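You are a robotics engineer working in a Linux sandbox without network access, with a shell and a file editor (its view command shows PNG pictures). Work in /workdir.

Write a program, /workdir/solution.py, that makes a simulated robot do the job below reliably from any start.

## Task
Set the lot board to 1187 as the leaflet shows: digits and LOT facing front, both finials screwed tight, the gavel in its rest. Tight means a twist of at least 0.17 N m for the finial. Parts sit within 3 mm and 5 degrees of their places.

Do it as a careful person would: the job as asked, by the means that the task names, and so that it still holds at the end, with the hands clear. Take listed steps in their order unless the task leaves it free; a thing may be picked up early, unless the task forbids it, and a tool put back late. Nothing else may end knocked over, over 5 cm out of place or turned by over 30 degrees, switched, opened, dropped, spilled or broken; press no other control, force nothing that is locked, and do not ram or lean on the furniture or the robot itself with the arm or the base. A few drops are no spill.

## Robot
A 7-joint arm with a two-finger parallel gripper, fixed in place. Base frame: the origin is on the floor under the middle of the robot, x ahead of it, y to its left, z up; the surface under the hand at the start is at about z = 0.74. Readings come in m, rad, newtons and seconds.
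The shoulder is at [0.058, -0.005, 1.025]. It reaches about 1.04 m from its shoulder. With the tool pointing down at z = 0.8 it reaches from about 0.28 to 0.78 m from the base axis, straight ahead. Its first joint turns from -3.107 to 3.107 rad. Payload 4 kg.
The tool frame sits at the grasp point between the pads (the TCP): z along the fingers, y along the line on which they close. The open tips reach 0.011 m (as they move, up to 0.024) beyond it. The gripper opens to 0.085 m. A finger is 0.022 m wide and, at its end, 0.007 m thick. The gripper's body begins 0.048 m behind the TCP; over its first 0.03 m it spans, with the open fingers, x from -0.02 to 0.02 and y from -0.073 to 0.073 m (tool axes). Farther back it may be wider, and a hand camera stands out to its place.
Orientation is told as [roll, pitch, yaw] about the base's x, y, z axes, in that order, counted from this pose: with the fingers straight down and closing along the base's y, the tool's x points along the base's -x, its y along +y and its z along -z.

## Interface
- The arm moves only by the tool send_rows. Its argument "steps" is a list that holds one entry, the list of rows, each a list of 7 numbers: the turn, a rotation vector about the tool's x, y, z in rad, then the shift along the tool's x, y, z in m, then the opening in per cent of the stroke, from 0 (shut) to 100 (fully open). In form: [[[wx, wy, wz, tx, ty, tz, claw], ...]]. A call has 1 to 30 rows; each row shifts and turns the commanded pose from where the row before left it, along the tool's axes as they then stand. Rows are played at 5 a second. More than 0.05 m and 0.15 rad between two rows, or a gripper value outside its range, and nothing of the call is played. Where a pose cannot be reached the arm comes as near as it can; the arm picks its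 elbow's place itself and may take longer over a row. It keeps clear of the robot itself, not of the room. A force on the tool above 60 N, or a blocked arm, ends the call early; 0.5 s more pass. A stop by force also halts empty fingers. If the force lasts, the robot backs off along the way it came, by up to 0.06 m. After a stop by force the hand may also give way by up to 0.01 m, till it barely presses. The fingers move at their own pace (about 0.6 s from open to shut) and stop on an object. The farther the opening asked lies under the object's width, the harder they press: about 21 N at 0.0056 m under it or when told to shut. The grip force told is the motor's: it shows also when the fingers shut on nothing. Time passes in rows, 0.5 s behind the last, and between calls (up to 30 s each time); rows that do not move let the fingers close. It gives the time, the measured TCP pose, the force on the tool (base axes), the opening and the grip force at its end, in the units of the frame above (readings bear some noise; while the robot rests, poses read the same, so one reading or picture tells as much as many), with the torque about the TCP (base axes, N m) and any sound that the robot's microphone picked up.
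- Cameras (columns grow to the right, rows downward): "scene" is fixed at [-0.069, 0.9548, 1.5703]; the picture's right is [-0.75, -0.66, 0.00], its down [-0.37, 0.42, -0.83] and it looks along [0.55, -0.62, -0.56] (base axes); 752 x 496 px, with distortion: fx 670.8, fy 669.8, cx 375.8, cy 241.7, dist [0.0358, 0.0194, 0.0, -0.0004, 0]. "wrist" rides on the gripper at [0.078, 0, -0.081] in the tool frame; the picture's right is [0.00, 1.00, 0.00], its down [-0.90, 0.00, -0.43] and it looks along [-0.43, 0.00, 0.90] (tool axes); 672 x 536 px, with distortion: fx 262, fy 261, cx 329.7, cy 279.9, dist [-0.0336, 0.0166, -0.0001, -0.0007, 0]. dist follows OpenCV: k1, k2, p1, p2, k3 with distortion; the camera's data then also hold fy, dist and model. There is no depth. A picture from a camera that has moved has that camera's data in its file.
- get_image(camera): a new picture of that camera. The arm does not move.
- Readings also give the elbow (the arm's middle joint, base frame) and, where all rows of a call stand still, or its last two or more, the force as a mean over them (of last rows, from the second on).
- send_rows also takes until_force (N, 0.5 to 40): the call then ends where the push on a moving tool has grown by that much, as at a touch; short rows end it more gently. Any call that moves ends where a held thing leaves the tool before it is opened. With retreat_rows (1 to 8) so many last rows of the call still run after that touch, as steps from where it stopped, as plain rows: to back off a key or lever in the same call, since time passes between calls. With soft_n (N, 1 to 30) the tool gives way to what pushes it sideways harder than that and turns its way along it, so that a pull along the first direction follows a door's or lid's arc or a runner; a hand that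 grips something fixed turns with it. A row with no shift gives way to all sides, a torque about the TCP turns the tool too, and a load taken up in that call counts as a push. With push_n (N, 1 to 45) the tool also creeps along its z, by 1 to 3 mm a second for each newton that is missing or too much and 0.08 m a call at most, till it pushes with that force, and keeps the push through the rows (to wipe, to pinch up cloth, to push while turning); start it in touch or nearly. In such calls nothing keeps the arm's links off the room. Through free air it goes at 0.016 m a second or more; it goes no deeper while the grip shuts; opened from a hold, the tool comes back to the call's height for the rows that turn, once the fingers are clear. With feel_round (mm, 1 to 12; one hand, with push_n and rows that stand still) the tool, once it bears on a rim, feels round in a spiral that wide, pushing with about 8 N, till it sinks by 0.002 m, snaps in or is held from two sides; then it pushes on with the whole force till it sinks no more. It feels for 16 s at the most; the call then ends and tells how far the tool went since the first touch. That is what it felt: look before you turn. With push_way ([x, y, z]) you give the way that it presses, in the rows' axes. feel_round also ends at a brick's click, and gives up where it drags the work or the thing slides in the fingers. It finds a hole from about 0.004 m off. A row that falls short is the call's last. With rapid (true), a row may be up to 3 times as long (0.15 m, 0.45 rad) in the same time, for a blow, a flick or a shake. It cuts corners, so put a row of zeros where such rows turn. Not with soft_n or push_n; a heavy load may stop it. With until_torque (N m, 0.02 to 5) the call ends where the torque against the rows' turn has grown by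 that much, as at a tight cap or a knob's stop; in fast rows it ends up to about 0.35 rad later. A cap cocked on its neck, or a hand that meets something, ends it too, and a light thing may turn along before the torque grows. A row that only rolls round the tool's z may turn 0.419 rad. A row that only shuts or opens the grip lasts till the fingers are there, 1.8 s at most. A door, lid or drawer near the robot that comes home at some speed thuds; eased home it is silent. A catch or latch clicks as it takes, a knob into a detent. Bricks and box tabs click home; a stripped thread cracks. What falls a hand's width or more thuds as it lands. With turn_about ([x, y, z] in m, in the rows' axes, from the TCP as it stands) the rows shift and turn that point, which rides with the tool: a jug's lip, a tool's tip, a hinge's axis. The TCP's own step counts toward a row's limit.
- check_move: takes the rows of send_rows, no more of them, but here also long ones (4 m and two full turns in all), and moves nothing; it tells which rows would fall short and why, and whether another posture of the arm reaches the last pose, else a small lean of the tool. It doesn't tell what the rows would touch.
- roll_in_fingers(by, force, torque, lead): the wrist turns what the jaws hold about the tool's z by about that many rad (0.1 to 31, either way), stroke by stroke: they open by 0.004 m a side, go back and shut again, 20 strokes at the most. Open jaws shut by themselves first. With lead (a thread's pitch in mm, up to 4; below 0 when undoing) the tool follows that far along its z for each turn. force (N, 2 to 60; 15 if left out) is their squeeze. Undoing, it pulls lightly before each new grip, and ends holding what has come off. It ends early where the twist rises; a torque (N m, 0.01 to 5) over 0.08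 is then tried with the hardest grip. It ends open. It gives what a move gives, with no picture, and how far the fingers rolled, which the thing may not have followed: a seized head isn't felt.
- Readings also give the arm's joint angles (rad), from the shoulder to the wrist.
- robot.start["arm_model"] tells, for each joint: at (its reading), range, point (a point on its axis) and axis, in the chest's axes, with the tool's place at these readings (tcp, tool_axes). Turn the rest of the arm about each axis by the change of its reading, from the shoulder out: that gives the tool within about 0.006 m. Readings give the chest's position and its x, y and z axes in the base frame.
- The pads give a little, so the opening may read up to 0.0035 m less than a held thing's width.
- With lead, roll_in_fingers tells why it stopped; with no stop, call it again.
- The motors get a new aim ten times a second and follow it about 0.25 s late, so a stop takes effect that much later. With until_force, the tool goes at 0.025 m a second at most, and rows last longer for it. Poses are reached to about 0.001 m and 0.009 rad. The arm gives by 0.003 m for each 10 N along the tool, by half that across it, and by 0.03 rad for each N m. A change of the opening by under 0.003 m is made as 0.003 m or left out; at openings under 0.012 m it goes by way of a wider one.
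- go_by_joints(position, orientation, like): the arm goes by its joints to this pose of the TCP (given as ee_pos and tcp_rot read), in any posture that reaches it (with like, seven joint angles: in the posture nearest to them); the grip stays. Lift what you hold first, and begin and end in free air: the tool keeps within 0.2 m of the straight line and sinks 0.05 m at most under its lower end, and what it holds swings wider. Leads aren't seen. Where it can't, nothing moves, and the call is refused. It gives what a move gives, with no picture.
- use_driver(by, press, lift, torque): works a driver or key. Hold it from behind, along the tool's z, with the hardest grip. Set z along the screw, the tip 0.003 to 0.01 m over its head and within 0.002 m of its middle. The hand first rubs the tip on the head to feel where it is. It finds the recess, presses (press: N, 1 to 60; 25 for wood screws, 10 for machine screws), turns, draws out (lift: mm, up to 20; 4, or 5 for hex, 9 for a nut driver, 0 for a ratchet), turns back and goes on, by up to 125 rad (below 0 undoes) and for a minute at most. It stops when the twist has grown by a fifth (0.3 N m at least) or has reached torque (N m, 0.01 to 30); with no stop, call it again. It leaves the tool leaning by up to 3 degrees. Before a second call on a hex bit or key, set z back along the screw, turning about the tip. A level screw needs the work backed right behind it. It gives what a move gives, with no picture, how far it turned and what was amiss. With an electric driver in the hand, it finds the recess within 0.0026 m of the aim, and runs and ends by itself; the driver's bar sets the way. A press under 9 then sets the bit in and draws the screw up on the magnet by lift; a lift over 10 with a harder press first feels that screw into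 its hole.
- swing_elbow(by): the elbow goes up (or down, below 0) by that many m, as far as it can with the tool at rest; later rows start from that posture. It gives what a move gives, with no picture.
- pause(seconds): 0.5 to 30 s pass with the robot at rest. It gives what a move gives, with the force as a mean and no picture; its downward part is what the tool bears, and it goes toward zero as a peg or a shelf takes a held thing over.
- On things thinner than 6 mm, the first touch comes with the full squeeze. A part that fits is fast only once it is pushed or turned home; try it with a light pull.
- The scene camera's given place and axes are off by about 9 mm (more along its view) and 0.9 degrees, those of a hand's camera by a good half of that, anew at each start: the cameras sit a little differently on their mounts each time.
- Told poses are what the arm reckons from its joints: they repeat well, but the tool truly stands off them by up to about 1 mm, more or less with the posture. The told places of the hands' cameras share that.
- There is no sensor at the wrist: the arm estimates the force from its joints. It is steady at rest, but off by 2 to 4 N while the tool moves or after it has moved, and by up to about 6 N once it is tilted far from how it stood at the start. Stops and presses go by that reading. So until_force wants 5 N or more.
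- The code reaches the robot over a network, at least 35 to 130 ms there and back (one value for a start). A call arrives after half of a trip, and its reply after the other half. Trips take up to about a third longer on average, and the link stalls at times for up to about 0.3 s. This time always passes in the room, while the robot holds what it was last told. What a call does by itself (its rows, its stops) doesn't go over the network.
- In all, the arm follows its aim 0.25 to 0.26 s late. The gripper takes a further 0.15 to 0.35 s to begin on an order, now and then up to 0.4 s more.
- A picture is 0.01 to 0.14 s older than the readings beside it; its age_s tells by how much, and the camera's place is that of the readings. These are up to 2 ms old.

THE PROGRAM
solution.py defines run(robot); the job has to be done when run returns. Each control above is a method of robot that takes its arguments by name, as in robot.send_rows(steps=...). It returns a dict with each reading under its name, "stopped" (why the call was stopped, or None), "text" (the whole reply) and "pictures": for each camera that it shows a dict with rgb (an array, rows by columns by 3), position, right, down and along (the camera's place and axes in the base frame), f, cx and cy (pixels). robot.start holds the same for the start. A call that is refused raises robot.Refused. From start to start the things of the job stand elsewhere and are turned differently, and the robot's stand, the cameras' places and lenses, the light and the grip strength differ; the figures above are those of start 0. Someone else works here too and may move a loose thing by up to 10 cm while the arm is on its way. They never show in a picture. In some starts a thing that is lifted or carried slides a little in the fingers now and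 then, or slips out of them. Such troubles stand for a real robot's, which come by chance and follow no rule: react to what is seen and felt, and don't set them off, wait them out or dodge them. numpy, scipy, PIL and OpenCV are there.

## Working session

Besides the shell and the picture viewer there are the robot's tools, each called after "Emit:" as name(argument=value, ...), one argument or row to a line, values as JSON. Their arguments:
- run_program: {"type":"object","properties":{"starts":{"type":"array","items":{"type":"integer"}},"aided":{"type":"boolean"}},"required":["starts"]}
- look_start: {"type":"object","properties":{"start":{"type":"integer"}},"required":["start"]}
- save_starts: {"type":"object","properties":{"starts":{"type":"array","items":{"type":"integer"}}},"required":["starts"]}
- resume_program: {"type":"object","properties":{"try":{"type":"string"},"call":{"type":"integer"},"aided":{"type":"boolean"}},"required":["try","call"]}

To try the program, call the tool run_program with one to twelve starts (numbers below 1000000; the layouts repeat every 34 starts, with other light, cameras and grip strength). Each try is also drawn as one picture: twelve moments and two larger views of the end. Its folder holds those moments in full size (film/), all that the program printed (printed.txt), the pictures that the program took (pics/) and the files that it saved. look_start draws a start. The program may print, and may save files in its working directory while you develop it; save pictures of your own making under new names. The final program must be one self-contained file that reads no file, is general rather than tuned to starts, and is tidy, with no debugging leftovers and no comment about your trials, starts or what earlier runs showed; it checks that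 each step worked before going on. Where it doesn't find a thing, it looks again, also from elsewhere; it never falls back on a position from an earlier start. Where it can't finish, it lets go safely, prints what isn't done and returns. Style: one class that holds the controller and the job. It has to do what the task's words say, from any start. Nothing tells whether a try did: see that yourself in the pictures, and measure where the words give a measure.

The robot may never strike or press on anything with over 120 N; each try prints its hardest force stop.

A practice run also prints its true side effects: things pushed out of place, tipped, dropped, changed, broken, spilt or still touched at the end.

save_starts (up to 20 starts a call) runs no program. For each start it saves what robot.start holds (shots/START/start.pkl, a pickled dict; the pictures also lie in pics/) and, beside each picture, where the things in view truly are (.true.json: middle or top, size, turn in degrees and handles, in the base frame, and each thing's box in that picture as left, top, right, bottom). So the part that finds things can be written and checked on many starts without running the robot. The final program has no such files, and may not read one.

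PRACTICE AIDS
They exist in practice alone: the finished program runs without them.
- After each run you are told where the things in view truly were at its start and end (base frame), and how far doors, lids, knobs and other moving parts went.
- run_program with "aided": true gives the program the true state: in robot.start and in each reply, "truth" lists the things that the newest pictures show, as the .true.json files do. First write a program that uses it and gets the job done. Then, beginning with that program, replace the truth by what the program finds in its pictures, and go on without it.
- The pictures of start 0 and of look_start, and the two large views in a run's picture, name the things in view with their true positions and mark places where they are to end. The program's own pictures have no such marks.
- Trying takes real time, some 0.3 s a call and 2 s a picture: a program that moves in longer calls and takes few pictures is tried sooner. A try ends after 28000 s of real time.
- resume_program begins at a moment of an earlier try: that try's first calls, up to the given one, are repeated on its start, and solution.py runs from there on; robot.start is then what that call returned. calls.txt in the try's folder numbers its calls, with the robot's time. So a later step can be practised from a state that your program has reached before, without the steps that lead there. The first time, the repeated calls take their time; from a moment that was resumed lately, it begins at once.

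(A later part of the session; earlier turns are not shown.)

Emit:
run_program(
  starts=[2,5,7,9,11,12,13,14,15,16,17,18],
  aided=true,
)

```text
start 2: the program ran to its end; ended at 762 s after 235 calls; force stops 0; side effects: none; picture: runs/015_start2/film.png
truly, at the start (base frame, m): number one tile middle [0.45, 0.31, 0.783], turned -71.0 degrees; number one tile middle [0.676, 0.246, 0.783], turned -104.0 degrees; number eight tile middle [0.706, 0.366, 0.783], turned -104.0 degrees; number seven tile middle [0.43, 0.368, 0.783], turned -71.0 degrees; header rail middle [0.705, -0.203, 0.755], turned 97.0 degrees; gavel middle [0.418, -0.26, 0.753], turned -106.0 degrees; finial middle [0.591, -0.159, 0.756], turned -101.0 degrees; finial middle [0.563, -0.203, 0.756], turned -76.0 degrees; number four tile middle [0.471, 0.251, 0.783], turned -71.0 degrees; lot board middle [0.53, 0.05, 0.808], turned -90.0 degrees; tile holder middle [0.45, 0.31, 0.751], turned -71.0 degrees; number three tile middle [0.691, 0.306, 0.783], turned -104.0 degrees; tile holder middle [0.691, 0.306, 0.751], turned -104.0 degrees
truly, at the end (base frame, m): number one tile middle [0.57, 0.128, 0.799], turned -90.0 degrees; number one tile middle [0.57, 0.076, 0.799], turned -90.0 degrees; number eight tile middle [0.57, 0.025, 0.799], turned -90.0 degrees; number seven tile middle [0.57, -0.027, 0.799], turned -89.0 degrees; header rail middle [0.57, 0.051, 0.85], turned -90.0 degrees; gavel middle [0.501, 0.043, 0.781], turned -90.0 degrees; finial middle [0.57, -0.072, 0.881], turned -89.0 degrees; finial middle [0.57, 0.172, 0.881], turned -98.0 degrees; number four tile middle [0.471, 0.251, 0.783], turned -71.0 degrees; lot board middle [0.53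, 0.05, 0.808], turned -90.0 degrees; tile holder middle [0.45, 0.309, 0.751], turned -71.0 degrees; number three tile middle [0.691, 0.306, 0.783], turned -104.0 degrees
Done: tile 1 of 1187.
Done: tile 2 of 1187.
Done: tile 3 of 1187.
Done: tile 4 of 1187.
Done: header rail.
Done: left finial.
Done: right finial.
Done: gavel.

start 5: the program ran to its end; ended at 1442 s after 696 calls; force stops 0; side effects: none; picture: runs/015_start5/film.png
truly, at the start (base frame, m): number one tile middle [0.469, 0.31, 0.783], turned -92.0 degrees; number one tile middle [0.573, 0.24, 0.783], turned -81.0 degrees; number eight tile middle [0.554, 0.363, 0.783], turned -81.0 degrees; number seven tile middle [0.471, 0.372, 0.783], turned -92.0 degrees; header rail middle [0.643, -0.368, 0.755], turned 89.0 degrees; gavel middle [0.47, -0.312, 0.753], turned -68.0 degrees; finial middle [0.712, -0.219, 0.752], turned -147.0 degrees; finial middle [0.74, -0.303, 0.756], turned -108.0 degrees; number four tile middle [0.468, 0.248, 0.783], turned -92.0 degrees; tile holder middle [0.469, 0.31, 0.751], turned -92.0 degrees; number three tile middle [0.563, 0.301, 0.783], turned -81.0 degrees; tile holder middle [0.563, 0.301, 0.751], turned -81.0 degrees; thumb nut middle [0.525, 0.602, 0.746], turned -90.0 degrees; safety valve middle [0.525, 0.662, 0.752], turned -90.0 degrees; steam dome middle [0.602, 0.615, 0.761], turned -90.0 degrees
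truly, at the end (base frame, m): number one tile middle [0.62, 0.078, 0.799], turned -89.0 degrees; number one tile middle [0.62, 0.026, 0.799], turned -90.0 degrees; number eight tile middle [0.62, -0.025, 0.799], turned -90.0 degrees; number seven tile middle [0.62, -0.078, 0.799], turned -90.0 degrees; header rail middle [0.62, 0.0, 0.85], turned -90.0 degrees; gavel middle [0.552, -0.006, 0.781], turned -90.0 degrees; finial middle [0.62, 0.122, 0.881], turned 52.0 degrees; finial middle [0.62, -0.122, 0.881], turned -159.0 degrees; number four tile middle [0.468, 0.248, 0.783], turned -92.0 degrees; lot board middle [0.58, 0.0, 0.808], turned -90.0 degrees; number three tile middle [0.564, 0.301, 0.783], turned -82.0 degrees; tile holder middle [0.469, 0.31, 0.751], turned -92.0 degrees; tile holder middle [0.564, 0.301, 0.751], turned -82.0 degrees
Done: tile 1 of 1187.
Done: tile 2 of 1187.
Done: tile 3 of 1187.
Done: tile 4 of 1187.
Done: header rail.
Setback: the part slipped out of the fingers.
Setback: the left finial can't be taken the right way.
Setback: the left finial can't be taken the right way.
Setback: the part slipped out of the fingers.
Setback: the part slipped out of the fingers.
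Done: left finial.
Done: right finial.
Setback: the gavel is not in its seat.
Done: gavel.

start 7: the program ran to its end; ended at 851 s after 284 calls; force stops 0; side effects: none; picture: runs/015_start7/film.png
truly, at the start (base frame, m): number one tile middle [0.408, 0.195, 0.783], turned -120.0 degrees; number one tile middle [0.59, 0.25, 0.783], turned -81.0 degrees; number eight tile middle [0.57, 0.372, 0.783], turned -81.0 degrees; number seven tile middle [0.44, 0.249, 0.783], turned -120.0 degrees; header rail middle [0.632, -0.273, 0.755], turned -84.0 degrees; gavel middle [0.514, -0.284, 0.753], turned -82.0 degrees; finial middle [0.728, -0.199, 0.752], turned 2.0 degrees; finial middle [0.761, -0.264, 0.756], turned -55.0 degrees
truly, at the end (base frame, m): number one tile middle [0.62, 0.128, 0.799], turned -90.0 degrees; number one tile middle [0.62, 0.076, 0.799], turned -90.0 degrees; number eight tile middle [0.619, 0.024, 0.799], turned -90.0 degrees; number seven tile middle [0.619, -0.028, 0.799], turned -90.0 degrees; header rail middle [0.619, 0.05, 0.85], turned -90.0 degrees; gavel middle [0.551, 0.043, 0.781], turned -90.0 degrees; finial middle [0.62, 0.172, 0.881], turned 45.0 degrees; finial middle [0.619, -0.072, 0.881], turned -108.0 degrees; number four tile middle [0.377, 0.142, 0.783], turned -120.0 degrees; lot board middle [0.579, 0.05, 0.808], turned -90.0 degrees; tile holder middle [0.408, 0.195, 0.751], turned -120.0 degrees; number three tile middle [0.58, 0.311, 0.783], turned -81.0 degrees; tile holder middle [0.58, 0.311, 0.751], turned -81.0 degrees; leaflet middle [0.832, 0.096, 0.873], turned -94.0 degrees
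Done: tile 1 of 1187.
Setback: the part slipped out of the fingers.
Done: tile 2 of 1187.
Done: tile 3 of 1187.
Done: tile 4 of 1187.
Done: header rail.
Done: left finial.
Done: right finial.
Done: gavel.

start 9: the program ran to its end; ended at 1103 s after 454 calls; force stops 0; side effects: none; picture: runs/015_start9/film.png
truly, at the start (base frame, m): number one tile middle [0.575, 0.35, 0.783], turned -79.0 degrees; number one tile middle [0.711, 0.29, 0.783], turned -80.0 degrees; number eight tile middle [0.69, 0.412, 0.783], turned -80.0 degrees; number seven tile middle [0.564, 0.411, 0.783], turned -79.0 degrees; header rail middle [0.675, -0.261, 0.755], turned -87.0 degrees; gavel middle [0.543, -0.233, 0.753], turned -78.0 degrees; finial middle [0.746, -0.106, 0.756], turned -102.0 degrees; finial middle [0.741, -0.266, 0.752], turned -3.0 degrees; lot board middle [0.63, 0.05, 0.808], turned -90.0 degrees
truly, at the end (base frame, m): number one tile middle [0.671, 0.128, 0.799], turned -90.0 degrees; number one tile middle [0.67, 0.076, 0.799], turned -90.0 degrees; number eight tile middle [0.67, 0.024, 0.799], turned -89.0 degrees; number seven tile middle [0.67, -0.027, 0.799], turned -90.0 degrees; header rail middle [0.67, 0.051, 0.85], turned -90.0 degrees; gavel middle [0.601, 0.044, 0.781], turned -90.0 degrees; finial middle [0.67, 0.172, 0.881], turned 25.0 degrees; finial middle [0.67, -0.072, 0.881], turned -145.0 degrees; lot board middle [0.63, 0.05, 0.808], turned -90.0 degrees; number four tile middle [0.587, 0.289, 0.783], turned -79.0 degrees; tile holder middle [0.575, 0.35, 0.751], turned -79.0 degrees
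Done: tile 1 of 1187.
Done: tile 2 of 1187.
Done: tile 3 of 1187.
Setback: the part slipped out of the fingers.
Done: tile 4 of 1187.
Setback: the part slipped out of the fingers.
Done: header rail.
Done: left finial.
Setback: the part slipped out of the fingers.
Done: right finial.
Setback: the part slipped out of the fingers.
Done: gavel.

start 11: the program ran to its end; ended at 738 s after 237 calls; force stops 0; side effects: none; picture: runs/015_start11/film.png
truly, at the start (base frame, m): number one tile middle [0.431, 0.358, 0.783], turned -76.0 degrees; number one tile middle [0.626, 0.253, 0.783], turned -82.0 degrees; number eight tile middle [0.609, 0.376, 0.783], turned -82.0 degrees; number seven tile middle [0.416, 0.418, 0.783], turned -76.0 degrees; header rail middle [0.59, -0.28, 0.755], turned -90.0 degrees; gavel middle [0.397, -0.245, 0.753], turned -88.0 degrees; finial middle [0.668, -0.119, 0.756], turned -123.0 degrees; finial middle [0.777, -0.209, 0.756], turned -126.0 degrees; number four tile middle [0.446, 0.297, 0.783], turned -76.0 degrees; tile holder middle [0.431, 0.358, 0.751], turned -76.0 degrees; number three tile middle [0.617, 0.314, 0.783], turned -82.0 degrees; tile holder middle [0.617, 0.314, 0.751], turned -82.0 degrees; thumb nut middle [0.475, 0.652, 0.746], turned -90.0 degrees
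truly, at the end (base frame, m): number one tile middle [0.57, 0.129, 0.799], turned -89.0 degrees; number one tile middle [0.57, 0.077, 0.799], turned -90.0 degrees; number eight tile middle [0.571, 0.024, 0.799], turned -90.0 degrees; number seven tile middle [0.571, -0.027, 0.799], turned -90.0 degrees; header rail middle [0.571, 0.051, 0.85], turned -90.0 degrees; gavel middle [0.502, 0.044, 0.781], turned -90.0 degrees; finial middle [0.57, 0.172, 0.881], turned -143.0 degrees; finial middle [0.57, -0.072, 0.881], turned -175.0 degrees; lot board middle [0.53, 0.05, 0.808], turned -90.0 degrees; number four tile middle [0.446, 0.297, 0.783], turned -76.0 degrees; number three tile middle [0.617, 0.314, 0.783], turned -82.0 degrees; leaflet middle [0.812, 0.15, 0.873], turned -78.0 degrees; tile holder middle [0.617, 0.314, 0.751], turned -82.0 degrees; tile holder middle [0.431, 0.358, 0.751], turned -76.0 degrees
Done: tile 1 of 1187.
Done: tile 2 of 1187.
Done: tile 3 of 1187.
Done: tile 4 of 1187.
Done: header rail.
Done: left finial.
Done: right finial.
Done: gavel.

start 12: the program ran to its end; ended at 478 s after 304 calls; force stops 0; side effects: none; picture: runs/015_start12/film.png
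truly, at the start (base frame, m): number one tile middle [0.457, 0.415, 0.783], turned -68.0 degrees; number one tile middle [0.572, 0.402, 0.783], turned -96.0 degrees; number eight tile middle [0.586, 0.525, 0.783], turned -96.0 degrees; number seven tile middle [0.434, 0.472, 0.783], turned -68.0 degrees; header rail middle [0.597, -0.184, 0.755], turned -93.0 degrees; gavel middle [0.481, -0.144, 0.753], turned -64.0 degrees; finial middle [0.654, -0.048, 0.752], turned -169.0 degrees; finial middle [0.719, -0.152, 0.752], turned -62.0 degrees; number four tile middle [0.479, 0.357, 0.783], turned -68.0 degrees; tile holder middle [0.457, 0.415, 0.751], turned -68.0 degrees; number three tile middle [0.579, 0.463, 0.783], turned -96.0 degrees; lot board middle [0.53, 0.15, 0.808], turned -90.0 degrees; tile holder middle [0.579, 0.463, 0.751], turned -96.0 degrees
truly, at the end (base frame, m): number one tile middle [0.51, 0.399, 0.75], turned -170.0 degrees; number one tile middle [0.569, 0.228, 0.799], turned -90.0 degrees; number eight tile middle [0.586, 0.525, 0.783], turned -96.0 degrees; number seven tile middle [0.434, 0.472, 0.783], turned -68.0 degrees; header rail middle [0.597, -0.184, 0.755], turned -93.0 degrees; gavel middle [0.481, -0.144, 0.753], turned -64.0 degrees; finial middle [0.654, -0.048, 0.752], turned -169.0 degrees; finial middle [0.719, -0.152, 0.752], turned -62.0 degrees; lot board middle [0.53, 0.15, 0.808], turned -90.0 degrees; number four tile middle [0.479, 0.357, 0.783], turned -68.0 degrees; leaflet middle [0.806, 0.128, 0.873], turned -88.0 degrees
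Setback: the part slipped out of the fingers.
Done: tile 1 of 1187.
Setback: there is no way to take the tile 2 of 1187.
Setback: there is no way to take the tile 2 of 1187.
Setback: there is no way to take the tile 2 of 1187.
Setback: there is no way to take the tile 2 of 1187.
Setback: there is no way to take the tile 2 of 1187.
Setback: there is no way to take the tile 2 of 1187.
Setback: there is no way to take the tile 2 of 1187.
Setback: there is no way to take the tile 2 of 1187.
Setback: there is no way to take the tile 2 of 1187.
Setback: there is no way to take the tile 2 of 1187.
Not done: tile 2 of 1187.
Not done: tile 3 of 1187.
Not done: tile 4 of 1187.
Not done: header rail.
Not done: left finial.
Not done: right finial.
Not done: gavel.

start 13: the program ran to its end; ended at 902 s after 300 calls; force stops 0; side effects: none; picture: runs/015_start13/film.png
truly, at the start (base frame, m): number one tile middle [0.518, 0.343, 0.783], turned -100.0 degrees; number one tile middle [0.652, 0.305, 0.783], turned -88.0 degrees; number eight tile middle [0.648, 0.429, 0.783], turned -88.0 degrees; number seven tile middle [0.528, 0.404, 0.783], turned -100.0 degrees; header rail middle [0.645, -0.294, 0.755], turned -88.0 degrees; gavel middle [0.508, -0.241, 0.753], turned -101.0 degrees; finial middle [0.71, -0.059, 0.752], turned 13.0 degrees; finial middle [0.728, -0.172, 0.752], turned -29.0 degrees; lot board middle [0.58, 0.05, 0.808], turned -90.0 degrees
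truly, at the end (base frame, m): number one tile middle [0.62, 0.129, 0.799], turned -90.0 degrees; number one tile middle [0.62, 0.076, 0.799], turned -90.0 degrees; number eight tile middle [0.62, 0.024, 0.799], turned -90.0 degrees; number seven tile middle [0.62, -0.028, 0.799], turned -90.0 degrees; header rail middle [0.621, 0.051, 0.85], turned -90.0 degrees; gavel middle [0.552, 0.044, 0.781], turned -90.0 degrees; finial middle [0.62, 0.172, 0.881], turned -119.0 degrees; finial middle [0.62, -0.072, 0.881], turned 68.0 degrees; lot board middle [0.58, 0.05, 0.808], turned -90.0 degrees; number four tile middle [0.507, 0.282, 0.783], turned -100.0 degrees; tile holder middle [0.518, 0.343, 0.751], turned -100.0 degrees; number three tile middle [0.65, 0.367, 0.783], turned -88.0 degrees
Done: tile 1 of 1187.
Done: tile 2 of 1187.
Done: tile 3 of 1187.
Done: tile 4 of 1187.
Done: header rail.
Done: left finial.
Done: right finial.
Done: gavel.

start 14: the program ran to its end; ended at 728 s after 238 calls; force stops 0; side effects: none; picture: runs/015_start14/film.png
truly, at the start (base frame, m): number one tile middle [0.361, 0.382, 0.783], turned -124.0 degrees; number one tile middle [0.515, 0.311, 0.783], turned -79.0 degrees; number eight tile middle [0.491, 0.433, 0.783], turned -79.0 degrees; number seven tile middle [0.396, 0.434, 0.783], turned -124.0 degrees; header rail middle [0.59, -0.206, 0.755], turned -91.0 degrees; gavel middle [0.412, -0.222, 0.753], turned -59.0 degrees; finial middle [0.657, -0.104, 0.756], turned -101.0 degrees; finial middle [0.768, -0.118, 0.756], turned -100.0 degrees; number four tile middle [0.327, 0.331, 0.783], turned -124.0 degrees; tile holder middle [0.361, 0.382, 0.751], turned -124.0 degrees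; number three tile middle [0.503, 0.372, 0.783], turned -79.0 degrees; tile holder middle [0.503, 0.372, 0.751], turned -79.0 degrees
truly, at the end (base frame, m): number one tile middle [0.571, 0.177, 0.799], turned -90.0 degrees; number one tile middle [0.571, 0.126, 0.799], turned -90.0 degrees; number eight tile middle [0.57, 0.074, 0.799], turned -90.0 degrees; number seven tile middle [0.57, 0.021, 0.799], turned -90.0 degrees; header rail middle [0.571, 0.1, 0.85], turned -90.0 degrees; gavel middle [0.503, 0.095, 0.781], turned -90.0 degrees; finial middle [0.57, 0.222, 0.881], turned -123.0 degrees; finial middle [0.57, -0.022, 0.881], turned -65.0 degrees; lot board middle [0.53, 0.1, 0.808], turned -90.0 degrees; leaflet middle [0.771, 0.188, 0.873], turned -99.0 degrees; number three tile middle [0.503, 0.372, 0.783], turned -79.0 degrees; number four tile middle [0.327, 0.331, 0.783], turned -124.0 degrees; tile holder middle [0.503, 0.372, 0.751], turned -79.0 degrees
Done: tile 1 of 1187.
Done: tile 2 of 1187.
Done: tile 3 of 1187.
Done: tile 4 of 1187.
Done: header rail.
Done: left finial.
Done: right finial.
Done: gavel.

start 15: the program ran to its end; ended at 938 s after 348 calls; force stops 0; side effects: none; picture: runs/015_start15/film.png
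truly, at the start (base frame, m): number one tile middle [0.449, 0.332, 0.783], turned -52.0 degrees; number one tile middle [0.627, 0.248, 0.783], turned -87.0 degrees; number eight tile middle [0.621, 0.372, 0.783], turned -87.0 degrees; number seven tile middle [0.411, 0.381, 0.783], turned -52.0 degrees; header rail middle [0.591, -0.258, 0.755], turned -94.0 degrees; gavel middle [0.429, -0.249, 0.753], turned -86.0 degrees; finial middle [0.661, -0.129, 0.756], turned -86.0 degrees; finial middle [0.646, -0.212, 0.752], turned 64.0 degrees; lot board middle [0.53, 0.05, 0.808], turned -90.0 degrees; number four tile middle [0.487, 0.283, 0.783], turned -52.0 degrees; leaflet middle [0.816, -0.004, 0.873], turned -84.0 degrees; number three tile middle [0.624, 0.31, 0.783], turned -87.0 degrees; tile holder middle [0.449, 0.332, 0.751], turned -52.0 degrees; tile holder middle [0.624, 0.31, 0.751], turned -87.0 degrees
truly, at the end (base frame, m): number one tile middle [0.57, 0.128, 0.799], turned -91.0 degrees; number one tile middle [0.57, 0.076, 0.799], turned -90.0 degrees; number eight tile middle [0.57, 0.024, 0.799], turned -89.0 degrees; number seven tile middle [0.57, -0.028, 0.799], turned -90.0 degrees; header rail middle [0.57, 0.049, 0.85], turned -90.0 degrees; gavel middle [0.502, 0.044, 0.781], turned -91.0 degrees; finial middle [0.57, -0.072, 0.881], turned -161.0 degrees; finial middle [0.57, 0.172, 0.881], turned 39.0 degrees; lot board middle [0.53, 0.05, 0.808], turned -90.0 degrees; number four tile middle [0.487, 0.283, 0.783], turned -52.0 degrees; number three tile middle [0.624, 0.31, 0.783], turned -87.0 degrees; tile holder middle [0.449, 0.332, 0.751], turned -52.0 degrees; tile holder middle [0.624, 0.31, 0.751], turned -87.0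 degrees; leaflet middle [0.816, -0.004, 0.873], turned -84.0 degrees
Done: tile 1 of 1187.
Done: tile 2 of 1187.
Done: tile 3 of 1187.
Done: tile 4 of 1187.
Done: header rail.
Setback: the part slipped out of the fingers.
Setback: the part slipped out of the fingers.
Done: left finial.
Done: right finial.
Done: gavel.

start 16: the program ran to its end; ended at 977 s after 375 calls; force stops 0; side effects: none; picture: runs/015_start16/film.png
truly, at the start (base frame, m): number one tile middle [0.435, 0.303, 0.783], turned -98.0 degrees; number one tile middle [0.653, 0.342, 0.783], turned -52.0 degrees; number eight tile middle [0.576, 0.439, 0.783], turned -52.0 degrees; number seven tile middle [0.444, 0.365, 0.783], turned -98.0 degrees; header rail middle [0.636, -0.204, 0.755], turned -94.0 degrees; gavel middle [0.43, -0.175, 0.753], turned -121.0 degrees; finial middle [0.702, -0.122, 0.752], turned -9.0 degrees; finial middle [0.76, -0.181, 0.752], turned -177.0 degrees; lot board middle [0.58, 0.1, 0.808], turned -90.0 degrees; number four tile middle [0.426, 0.242, 0.783], turned -98.0 degrees; tile holder middle [0.435, 0.303, 0.751], turned -98.0 degrees
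truly, at the end (base frame, m): number one tile middle [0.62, 0.178, 0.799], turned -90.0 degrees; number one tile middle [0.62, 0.126, 0.799], turned -91.0 degrees; number eight tile middle [0.619, 0.074, 0.799], turned -90.0 degrees; number seven tile middle [0.62, 0.022, 0.799], turned -90.0 degrees; header rail middle [0.62, 0.1, 0.85], turned -90.0 degrees; gavel middle [0.552, 0.094, 0.781], turned -90.0 degrees; finial middle [0.62, 0.222, 0.881], turned 99.0 degrees; finial middle [0.62, -0.022, 0.881], turned 132.0 degrees; number four tile middle [0.426, 0.242, 0.783], turned -98.0 degrees; lot board middle [0.58, 0.1, 0.808], turned -90.0 degrees; tile holder middle [0.435, 0.303, 0.751], turned -98.0 degrees; number three tile middle [0.614, 0.39, 0.783], turned -51.0 degrees
Done: tile 1 of 1187.
Done: tile 2 of 1187.
Done: tile 3 of 1187.
Done: tile 4 of 1187.
Done: header rail.
Done: left finial.
Setback: the finial has moved.
Setback: the finial has moved.
Done: right finial.
Done: gavel.

start 17: the program ran to its end; ended at 814 s after 276 calls; force stops 0; side effects: none; picture: runs/015_start17/film.png
truly, at the start (base frame, m): number one tile middle [0.442, 0.285, 0.783], turned -83.0 degrees; number one tile middle [0.549, 0.28, 0.783], turned -103.0 degrees; number eight tile middle [0.576, 0.401, 0.783], turned -103.0 degrees; number seven tile middle [0.434, 0.346, 0.783], turned -83.0 degrees; header rail middle [0.621, -0.295, 0.755], turned -91.0 degrees; gavel middle [0.418, -0.172, 0.753], turned -75.0 degrees; finial middle [0.807, -0.143, 0.756], turned -103.0 degrees; finial middle [0.707, -0.212, 0.752], turned -121.0 degrees; lot board middle [0.58, 0.05, 0.808], turned -90.0 degrees
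truly, at the end (base frame, m): number one tile middle [0.62, 0.128, 0.799], turned -91.0 degrees; number one tile middle [0.62, 0.076, 0.799], turned -90.0 degrees; number eight tile middle [0.62, 0.023, 0.799], turned -90.0 degrees; number seven tile middle [0.619, -0.029, 0.799], turned -90.0 degrees; header rail middle [0.62, 0.049, 0.85], turned -90.0 degrees; gavel middle [0.551, 0.044, 0.781], turned -90.0 degrees; finial middle [0.619, -0.072, 0.881], turned -34.0 degrees; finial middle [0.62, 0.172, 0.881], turned 14.0 degrees; number four tile middle [0.45, 0.223, 0.783], turned -83.0 degrees; lot board middle [0.58, 0.05, 0.808], turned -90.0 degrees; tile holder middle [0.442, 0.285, 0.751], turned -83.0 degrees; number three tile middle [0.563, 0.34, 0.783], turned -103.0 degrees; tile holder middle [0.563, 0.34, 0.751], turned -103.0 degrees
Done: tile 1 of 1187.
Done: tile 2 of 1187.
Done: tile 3 of 1187.
Done: tile 4 of 1187.
Done: header rail.
Done: left finial.
Done: right finial.
Done: gavel.

start 18: the program ran to its end; ended at 824 s after 278 calls; force stops 0; side effects: none; picture: runs/015_start18/film.png
truly, at the start (base frame, m): number one tile middle [0.466, 0.379, 0.783], turned -92.0 degrees; number one tile middle [0.633, 0.352, 0.783], turned -79.0 degrees; number eight tile middle [0.609, 0.474, 0.783], turned -79.0 degrees; number seven tile middle [0.468, 0.441, 0.783], turned -92.0 degrees; header rail middle [0.689, -0.207, 0.755], turned -92.0 degrees; gavel middle [0.474, -0.212, 0.753], turned -68.0 degrees; finial middle [0.631, -0.1, 0.752], turned -124.0 degrees; finial middle [0.803, -0.189, 0.756], turned -85.0 degrees; lot board middle [0.63, 0.1, 0.808], turned -90.0 degrees; number four tile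 middle [0.464, 0.317, 0.783], turned -92.0 degrees
truly, at the end (base frame, m): number one tile middle [0.67, 0.178, 0.799], turned -90.0 degrees; number one tile middle [0.67, 0.126, 0.799], turned -90.0 degrees; number eight tile middle [0.67, 0.074, 0.799], turned -90.0 degrees; number seven tile middle [0.67, 0.023, 0.799], turned -90.0 degrees; header rail middle [0.67, 0.101, 0.85], turned -90.0 degrees; gavel middle [0.601, 0.094, 0.781], turned -90.0 degrees; finial middle [0.67, 0.222, 0.881], turned 65.0 degrees; finial middle [0.67, -0.022, 0.881], turned -18.0 degrees; lot board middle [0.63, 0.1, 0.808], turned -90.0 degrees; number four tile middle [0.464, 0.317, 0.783], turned -92.0 degrees; tile holder middle [0.466, 0.379, 0.751], turned -92.0 degrees
Done: tile 1 of 1187.
Done: tile 2 of 1187.
Done: tile 3 of 1187.
Done: tile 4 of 1187.
Done: header rail.
Done: left finial.
Done: right finial.
Done: gavel.
```

```bash
cd /workdir; ls; ls runs | tail -30; wc -l src/*.py; cat dev/mk.sh; cat dev/ed.py
```

```text
__pycache__
dev
pics
runs
shots
solution.py
src
start0
011_start21
011_start22
011_start28
011_start4
011_start6
011_start8
012_start19
013_start19
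014_start0
014_start1
014_start10
014_start19
014_start21
014_start22
014_start28
014_start4
014_start6
014_start8
015_start11
015_start12
015_start13
015_start14
015_start15
015_start16
015_start17
015_start18
015_start2
015_start5
015_start7
015_start9
  194 src/a_models.py
  207 src/b_vision.py
  233 src/c_search.py
  163 src/d_planning.py
  615 src/e_job.py
 1412 total
#!/bin/sh
cd /workdir; cat src/*.py > solution.py; [ "$1" = final ] || cat dev/tail.py >> solution.py
[ "$1" = fast ] && printf 'LotBoardJob.tighten = lambda s, st: None\nPATIENCE = 3\n' >> solution.py
python3 -m py_compile solution.py && wc -l solution.py
def sub(f,a,b,c=1):
    s=open(f).read(); assert s.count(a)>=1,(f,a); open(f,'w').write(s.replace(a,b,c))
def cut(f,a,b,new):
    s=open(f).read(); i=s.index(a); j=s.index(b,i) if b else len(s); open(f,'w').write(s[:i]+new+s[j:])
A,B,C,D,J=['/workdir/src/'+f for f in('a_models.py','b_vision.py','c_search.py','d_planning.py','e_job.py')]
```

```bash
cd /workdir; cat src/a_models.py src/d_planning.py
```

```text
"""Sets the lot board to 1187: four tiles, the header rail, two finials and the gavel.

Parts are found with the hand camera, by fitting the outlines of simple solid models to
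its pictures. A part's own frame has x to its back, y to its left and z up. Models are
written in millimetres, all else is in metres and radians.
"""
import functools
import itertools
from types import SimpleNamespace as Record

import cv2
import numpy as np
from scipy import ndimage
from scipy.spatial import ConvexHull
from scipy.spatial.transform import Rotation

NUMBER = "1187"
TABLE = 0.74
MM = 0.001
X, Y, Z = np.eye(3)
RED, WHITE, BRASS, WOOD, DARK, HAND, NOTHING = range(7)


# Frames: 4 x 4 matrices.

def frame(place=(0, 0, 0), turn=(0, 0, 0)):
    pose = np.eye(4)
    pose[:3, :3] = Rotation.from_rotvec(turn).as_matrix()
    pose[:3, 3] = place
    return pose


def carry(pose, points):
    return np.asarray(points) @ pose[:3, :3].T + pose[:3, 3]


def inverse(pose):
    return np.linalg.inv(pose)


def turn_of(pose):
    return Rotation.from_matrix(pose[:3, :3]).as_rotvec()


def shifted(pose, by):
    return frame(by) @ pose


def length(vectors):
    return np.linalg.norm(vectors, axis=-1)


def direction(slope, bearing):
    """The unit vector that leans from the vertical by slope."""
    return np.array([np.sin(slope) * np.cos(bearing), np.sin(slope) * np.sin(bearing), np.cos(slope)])


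def attitude(pose):
    """How a part is tilted, whatever its heading, as a rotation vector."""
    up = pose[2, :3]
    axis = np.cross(up, Z) + 1e-9 * X
    return axis / length(axis) * np.arccos(np.clip(up[2], -1, 1))


# Models: lists of convex solids.

def solid(points, tint, sharp=False):
    """The convex hull of points; the creases of a sharp one show in pictures."""
    points = np.asarray(points, float) * MM
    hull = ConvexHull(points)
    planes, face = np.unique(hull.equations.round(7), axis=0, return_inverse=True)
    edges = [(*np.delete(corners, k), face[i], face[j])
             for i, corners in enumerate(hull.simplices)
             for k, j in enumerate(hull.neighbors[i]) if face[i] < face[j]]
    edges = np.array(edges)
    low, high = points.min(0), points.max(0)
    return Record(points=points[hull.vertices], planes=planes, ends=points[edges[:, :2]],
                  faces=edges[:, 2:], tint=tint, sharp=sharp,
                  middle=(low + high) / 2, half=(high - low) / 2)


def block(xs, ys, zs):
    return np.array(list(itertools.product(xs, ys, zs)), float)


def rounded(half_x, half_y, radius, z):
    """The outline of a rectangle with round corners, at one height."""
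    arc = np.linspace(0, np.pi / 2, 4)
    return [(i * (half_x - radius + radius * np.cos(a)), j * (half_y - radius + radius * np.sin(a)), z)
            for i in (-1, 1) for j in (-1, 1) for a in arc]


def turned(profile, at=(0, 0, 0), axis=2):
    """The points of a body of revolution, from (height, radius) pairs."""
    angles = np.arange(16) * np.pi / 8
    points = [(r * np.cos(a), r * np.sin(a), h) for h, r in profile for a in angles]
    return np.roll(points, axis - 2, axis=1) + at


ROW = 40
SLOTS = (78, 26, -26, -78)
STUDS = (122, -122)


def board_model():
    base = [rounded(68 - inset, 143 - inset, 4, z) for inset, z in ((0, 8), (0, 20.4), (0.5, 22.2), (1.8, 23.5), (3.6, 24))]
    parts = [solid(block((-69.8, 69.8), (-144.6, 144.6), (0, 7.8)), DARK), solid(np.vstack(base), RED),
             solid(block((-40.2, -15.8), (-73.8, -66.2), (24, 46)), BRASS)]
    for y in STUDS:
        parts += [solid(turned(profile, (ROW, y, 0)), tint) for profile, tint in (
            ([(24, 13), (30, 13)], RED), ([(30, 8), (50.5, 11.4), (90, 7.3)], RED),
            ([(86.3, 7.3), (89.3, 12), (95, 12)], RED), ([(95, 2.9), (135, 2.9), (136, 2)], BRASS))]
    for y in range(-104, 105, 52):
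        sides = (y - (6.3 if y > -100 else 0.5), y + (6.3 if y < 100 else 0.5))
        parts.append(solid(block((ROW - 6, ROW + 6), (y - 1.2, y + 1.2), (24, 64)), BRASS))
        parts += [solid(np.vstack([block((ROW + 5.5 * i,), sides, (24, 60)),
                                   block((ROW + 8.6 * i,), sides, (24, 64))]), BRASS) for i in (-1, 1)]
    return parts


def leaflet_model():
    return [solid(np.vstack([block((0, 193), (-210, 210), (0,)), block((135,), (-210, 210), (265,))]), WHITE)]


MODELS = {
    "board": board_model(),
    "leaflet": leaflet_model(),
    "holder": [solid(block((-25, 25), (-34, 34), (-43, -35)), WOOD),
               solid(block((-11, 11), (-32, 32), (-35, -21)), WOOD)],
    "tile": [solid(block((-5, 5), (-23, 23), (-35, 35)), WHITE, sharp=True)],
    "rail": [solid(rounded(13, 137, 3, -15) + rounded(13, 137, 3, 15), RED)],
    "finial": [solid(turned([(-7, 11.9), (5.7, 11.9), (9.5, 4.5)]), BRASS),
               solid(turned([(9, 4.5), (14.3, 8.6), (20.4, 7.2), (25, 1.5)]), BRASS)],
    "gavel": [solid(turned([(0, 15), (29.4 * end, 17.6), (33 * end, 14)], axis=0), WOOD) for end in (-1, 1)]
    + [solid(turned([(-15, 7.6), (-38, 5.5)], axis=1), WOOD),
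       solid(turned([(-38, 5.5), (-180, 7.4), (-196.5, 6.8)], axis=1), WOOD)],
}


def fingertip(opening):
    """How far the fingertips reach beyond the TCP, in mm."""
    return np.sqrt(57 ** 2 - (opening / MM / 2 - 5) ** 2) - 32.8


@functools.cache
def hand_model(opening):
    """The gripper, its camera and the wrist in the tool frame; the first six are the fingers."""
    gap, tip = opening / MM / 2, fingertip(opening)
    parts = []
    for side in ((1, 1, 1), (1, -1, 1)):
        knuckle = block((-15, 15), (gap + 1, gap + 30), (tip - 46,))
        parts += [block((-11, 11), (gap, gap + 7.5), (tip, tip - 38)) * side,
                  np.vstack([block((-9, 9), (gap + 7, gap + 13), (tip - 12,)), knuckle]) * side,
                  np.vstack([knuckle * (1.3, 1, 1), block((-20, 20), (4, 66 + gap / 6), (-62, -95))]) * side]
    parts += [block((-20, 20), (-25, 25), (-48, -95)), turned([(-90, 38), (-160, 40)]),
              block((-55, -30), (-17, 17), (-86, -125)), block((62, 100), (-16, 16), (-76, -125)),
              block((0, 75), (-45, 45), (-125, -170)), turned([(-160, 47), (-360, 50)])]
    return [solid(points, HAND) for points in parts]


def thing(kind, pose):
    return Record(kind=kind, solids=MODELS[kind], pose=pose, digit=None, clarity=0.0, seat=None, views=[])


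def depth_in(solids, points):
    """How far points lie outside the solids at least; below zero inside."""
    return np.min([(points @ part.planes[:, :3].T + part.planes[:, 3]).max(-1) for part in solids], 0)


def resting(kind, turn, floor=0.0):
    """The pose of a part that is turned like this and bears on a floor above the table."""
    pose = frame(turn=turn)
    lowest = min(carry(pose, part.points)[:, 2].min() for part in MODELS[kind])
    return shifted(pose, Z * (TABLE + floor - lowest))


GLYPHS = """
1           3           4           7           8
....+++.... ...+###+... ......+++.. .+++++++++. ...+###+...
...+###.... ..#######.. .....+##+.. .+#######+. ..###+###..
..##+##.... .+##...##+. ....+###+.. .......##.. ..##...##+.
..+..##.... .......##+. ....#++#+.. ......+#+.. .+##...##+.
.....##.... .......##.. ...+#.+#+.. ......##... ..##...##..
.....##.... ....++##... ...#+.+#+.. .....+#+... ...#####+..
.....##.... ....+###... ..##..+#+.. .....##.... ..+##+##+..
.....##.... ......+##+. .+#...+#+.. ....+#+.... .+##...##+.
.....##.... .......+#+. .##+++###+. ....##..... .+#+...+##.
.....##.... .+#+...+#+. .+++++###+. ....##..... .+##...+##.
..+++##++.. .+##+.+##+. ......+#+.. ...+##..... .+##+..##+.
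..########. ..+#####+.. ......+#+.. ...+#+..... ..+#####+..
...+++..... ....+++.... .......+... ........... ....+++....
""".strip().split("\n")
DIGITS = {digit: np.array([["#+.".index(c) for c in row.split()[i]] for row in GLYPHS[1:]], np.float32)
          for i, digit in enumerate(GLYPHS[0].split())}


# The arm's reach and the hand's room. A stance is [x, y, z, yaw, lean about x, lean about y].

DOWN = frame(turn=np.pi * Y)
SHOULDER = np.array([0.06, 0, 1.025])
UPPER_ARM, FOREARM, WRIST = 0.42, 0.3145, 0.3095
BACK_WALL, RIGHT_WALL = 0.95, -0.57


def pose_of(stance):
    return frame(stance[:3], (*stance[4:], 0)) @ frame(turn=Z * stance[3]) @ DOWN


def posture(pose):
    """How the arm holds a pose with its elbow up: how far it is stretched, the upper arm's lean,
    the wrist's bend, the downward part of that, and the hand's roll, which the last joint allows
    from -2 pi to 0. Where the wrist is nearly straight the elbow takes a share of the roll."""
    arm = pose[:3, 3] - WRIST * pose[:3, 2] - SHOULDER
    stretch, bearing = length(arm), np.arctan2(arm[1], arm[0])
    along = (stretch ** 2 + UPPER_ARM ** 2 - FOREARM ** 2) / (2 * stretch)
    lean = np.arccos(arm[2] / stretch) - np.arccos(min(1, along / UPPER_ARM))
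    forearm = arm - UPPER_ARM * direction(lean, bearing)
    slope = np.arccos(forearm[2] / length(forearm))
    bend = np.arccos(direction(slope, bearing) @ pose[:3, 2])
    ahead = direction(slope - max(0, 0.7 - bend), bearing) @ pose[:3, :3]
    return Record(stretch=stretch, lean=lean, bend=bend, droop=direction(slope + QUARTER, bearing) @ pose[:3, 2],
                  roll=-(np.arctan2(ahead[1], -ahead[0]) % (2 * np.pi)))


def in_reach(pose, spare=0.0):
    arm = posture(pose)
    return (0.3 < arm.stretch < 0.726 - spare and min(arm.lean, arm.droop) > 0.1 + 10 * spare and arm.bend < 1.97
            and abs(arm.roll + np.pi) < np.pi - 0.3 - 20 * spare)


def stance_of(pose, near=None):
    """Of the yaws that differ by whole turns this takes the one nearest to near, or else the
    one that the last joint allows."""
    axis = np.cross(pose[:3, 2], Z)
    lean = axis / np.sinc(np.arccos(np.clip(-pose[2, 2], -1, 1)) / np.pi)
    upright = frame(turn=-lean) @ pose @ DOWN
    yaw = np.arctan2(upright[1, 0], upright[0, 0])
    if near is None:
        near = np.arctan2(pose[1, 3], pose[0, 3]) + posture(pose).roll
    return np.array([*pose[:3, 3], near + (yaw - near + np.pi) % (2 * np.pi) - np.pi, *lean[:2]])


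def between(start, end, step, turn):
    """Stances on the way from start to end, both included."""
    gap = end - start
    count = max(length(gap[:3]) / step, (abs(gap[3]) + length(gap[4:])) / turn, 1)
    return np.linspace(start, end, int(np.ceil(count)) + 1)


def backed(pose, distance):
    return pose @ frame(-Z * distance)


def skin(solids, spacing):
    """Points that cover the surface of solids."""
    points = [part.points for part in solids]
    for part in solids:
        for corners in part.points[ConvexHull(part.points).simplices]:
            count = int(length(corners - np.roll(corners, 1, 0)).max() / spacing * 1.5) + 2
            a, b = np.tril_indices(count)
            points.append(np.column_stack([count - 1 - a, a - b, b]) / (count - 1) @ corners)
    points = np.vstack(points)
    return points[np.unique(np.round(points / spacing), axis=0, return_index=True)[1]]


@functools.cache
def hand_skin(opening):
    """Points on the hand, and the distance that each should keep from things."""
    parts = hand_model(opening)
    points = np.vstack([skin(parts[k:k + 2], 0.005) for k in (0, 3)]
                       + [skin([parts[2], parts[5]], 0.009), skin(parts[6:], 0.016)])
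    return points, np.interp(-points[:, 2], (0.015, 0.09), (0.003, 0.012))


@functools.cache
def part_skin(kind):
    return skin(MODELS[kind], 0.006)


def clearance(points, things):
    """How far points keep from the table, the walls and things; at most 0.04."""
    gap = np.min([points[:, 2] - TABLE + 0.0015, BACK_WALL - points[:, 0], points[:, 1] - RIGHT_WALL], 0).clip(None, 0.04)
    for item in things:
        local = carry(inverse(item.pose), points)
        low, high = bounds(item.kind)
        near = np.flatnonzero(((local > low - 0.04) & (local < high + 0.04)).all(1))
        if len(near):
            gap[near] = np.minimum(gap[near], depth_in(item.solids, local[near]))
    return gap


@functools.cache
def bounds(kind):
    points = np.vstack([part.points for part in MODELS[kind]])
    return points.min(0), points.max(0)


# Grasps: the tool's pose in the part's frame.

def grasps(across, width, cost, slanted_tips, turns=(0 * X,)):
    """Grasps that close along across, either way round. For each of the slanted tips (slant, x, y,
    z) the wrist stands over the part's z, turned by slant degrees about the closing line, and
    the fingertips are at x, y, z (mm). All are repeated for each of the turns."""
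    ways = []
    for turn, (slant, *tip), side in itertools.product(turns, slanted_tips, (1, -1)):
        pose = frame(np.array(tip) * MM, across * np.radians(slant))
        pose[:3, :3] = pose[:3, :3] @ np.column_stack([np.cross(Z, side * across), side * across, -Z])
        ways.append(Record(tool=frame(turn=turn) @ backed(pose, fingertip(width * MM) * MM), width=width * MM,
                           cost=cost + abs(slant) / 15))
    return ways


def mirrored(slanted_tips):
    """The slanted tips, and those from the opposite side."""
    return sorted({(side * slant, side * x, side * y, z) for slant, x, y, z in slanted_tips for side in (1, -1)})


GRASPS = {
    "tile": grasps(X, 10, 0, mirrored([(slant, 0, slant / 10, 7 + slant / 10) for slant in range(0, 33, 8)]
                                      + [(45, 0, 0, 10), (60, 0, 0, 10), (90, 0, 0, 0)]), (0 * X, np.pi * Y))
    + grasps(Y, 46, 3, mirrored([(0, 0, 0, 14), (45, 4.5, 0, 14), (60, 2.5, 0, 14), (90, -3, 0, 0)]), (0 * X, np.pi * X)),
    "rail": [way for y, z, cost in ((30, -8, 0), (55, -8, 1), (30, 2, 1.2), (55, 2, 2.2), (85, -8, 4), (115, -8, 6))
             for way in grasps(X, 26, cost, mirrored([(slant, 0, y, z) for slant in range(-24, 25, 12)]))]
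    + grasps(X, 26, 2, mirrored([(0, 0, 0, -8), (45, 0, 0, -4)]), (0 * X, np.pi * Y))
    + grasps(X, 30, 2, mirrored([(0, 0, 0, -8), (45, 0, 0, -2)]), (QUARTER * Y, -QUARTER * Y)),
    "gavel": [way for lean, depth, cost in ((-14, 9, 0), (-16, 8.4, 0.1), (-19, 7.5, 0.3), (-10, 10, 0.6), (-26, 5, 1),
                                            (0, 11, 2), (19, 7.5, 3), (45, 3, 4), (-45, 3, 4))
              for way in grasps(X, 11, cost, [(0, 0, -38, -depth), (0, 0, -48, 1 - depth)], [np.radians(lean) * Y])],
    "finial": grasps(X, 23.5, 0, [(0, 0, 0, -4.5), (12, 0, 4, -2.3), (24, 0, 6, 0), (45, 0, 2, -2), (55, 0, 3.5, 2),
                                  (65, 0, 5, 4), (78, 0, 7.5, 5.5), (90, 0, 9.7, 6), (102, 0, 7.5, 0), (114, 0, 5.3, -2)])
    + grasps(X, 23.5, 3, [(slant, 0, 3.5, 2) for slant in (78, 90, 102)]),
}

# How a part may be put down to be taken anew: first upright, or so that it falls upright; then
# in ways from which it can be stood upright.
STAGES = {
    "tile": ([0 * X], [QUARTER * X, -QUARTER * X, QUARTER * Y, -QUARTER * Y]),
    "rail": ([0 * X], [QUARTER * X, -QUARTER * X]),
    "gavel": ([0.055 * X], []),
    "finial": ([0 * X, -0.2 * X, -0.4 * X, -0.55 * X], []),
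}


def likenesses(kind, pose):
    """The poses that mean the same: a finial is alike all round, the gavel either way up."""
    if kind != "finial":
        return [pose, pose @ FLIPS[3]] if kind == "gavel" else [pose]
    if abs(pose[2, 2]) > 0.8:
        return [pose @ frame(turn=Z * k * np.pi / 6) for k in range(12)]
    level = np.arctan2(pose[2, 0], -pose[2, 1])
    return [pose @ frame(turn=Z * (level + roll)) for roll in (0, 0.15, -0.15, 0.3, -0.3)]


def awkwardness(tool):
    stance, arm = stance_of(tool), posture(tool)
    return (0.3 * abs(stance[3] + np.pi / 2) + length(stance[4:]) + 2 * abs(tool[2, 1])
            + 20 * max(0, arm.stretch - 0.7) + 5 * max(0, 0.4 - arm.bend))
```

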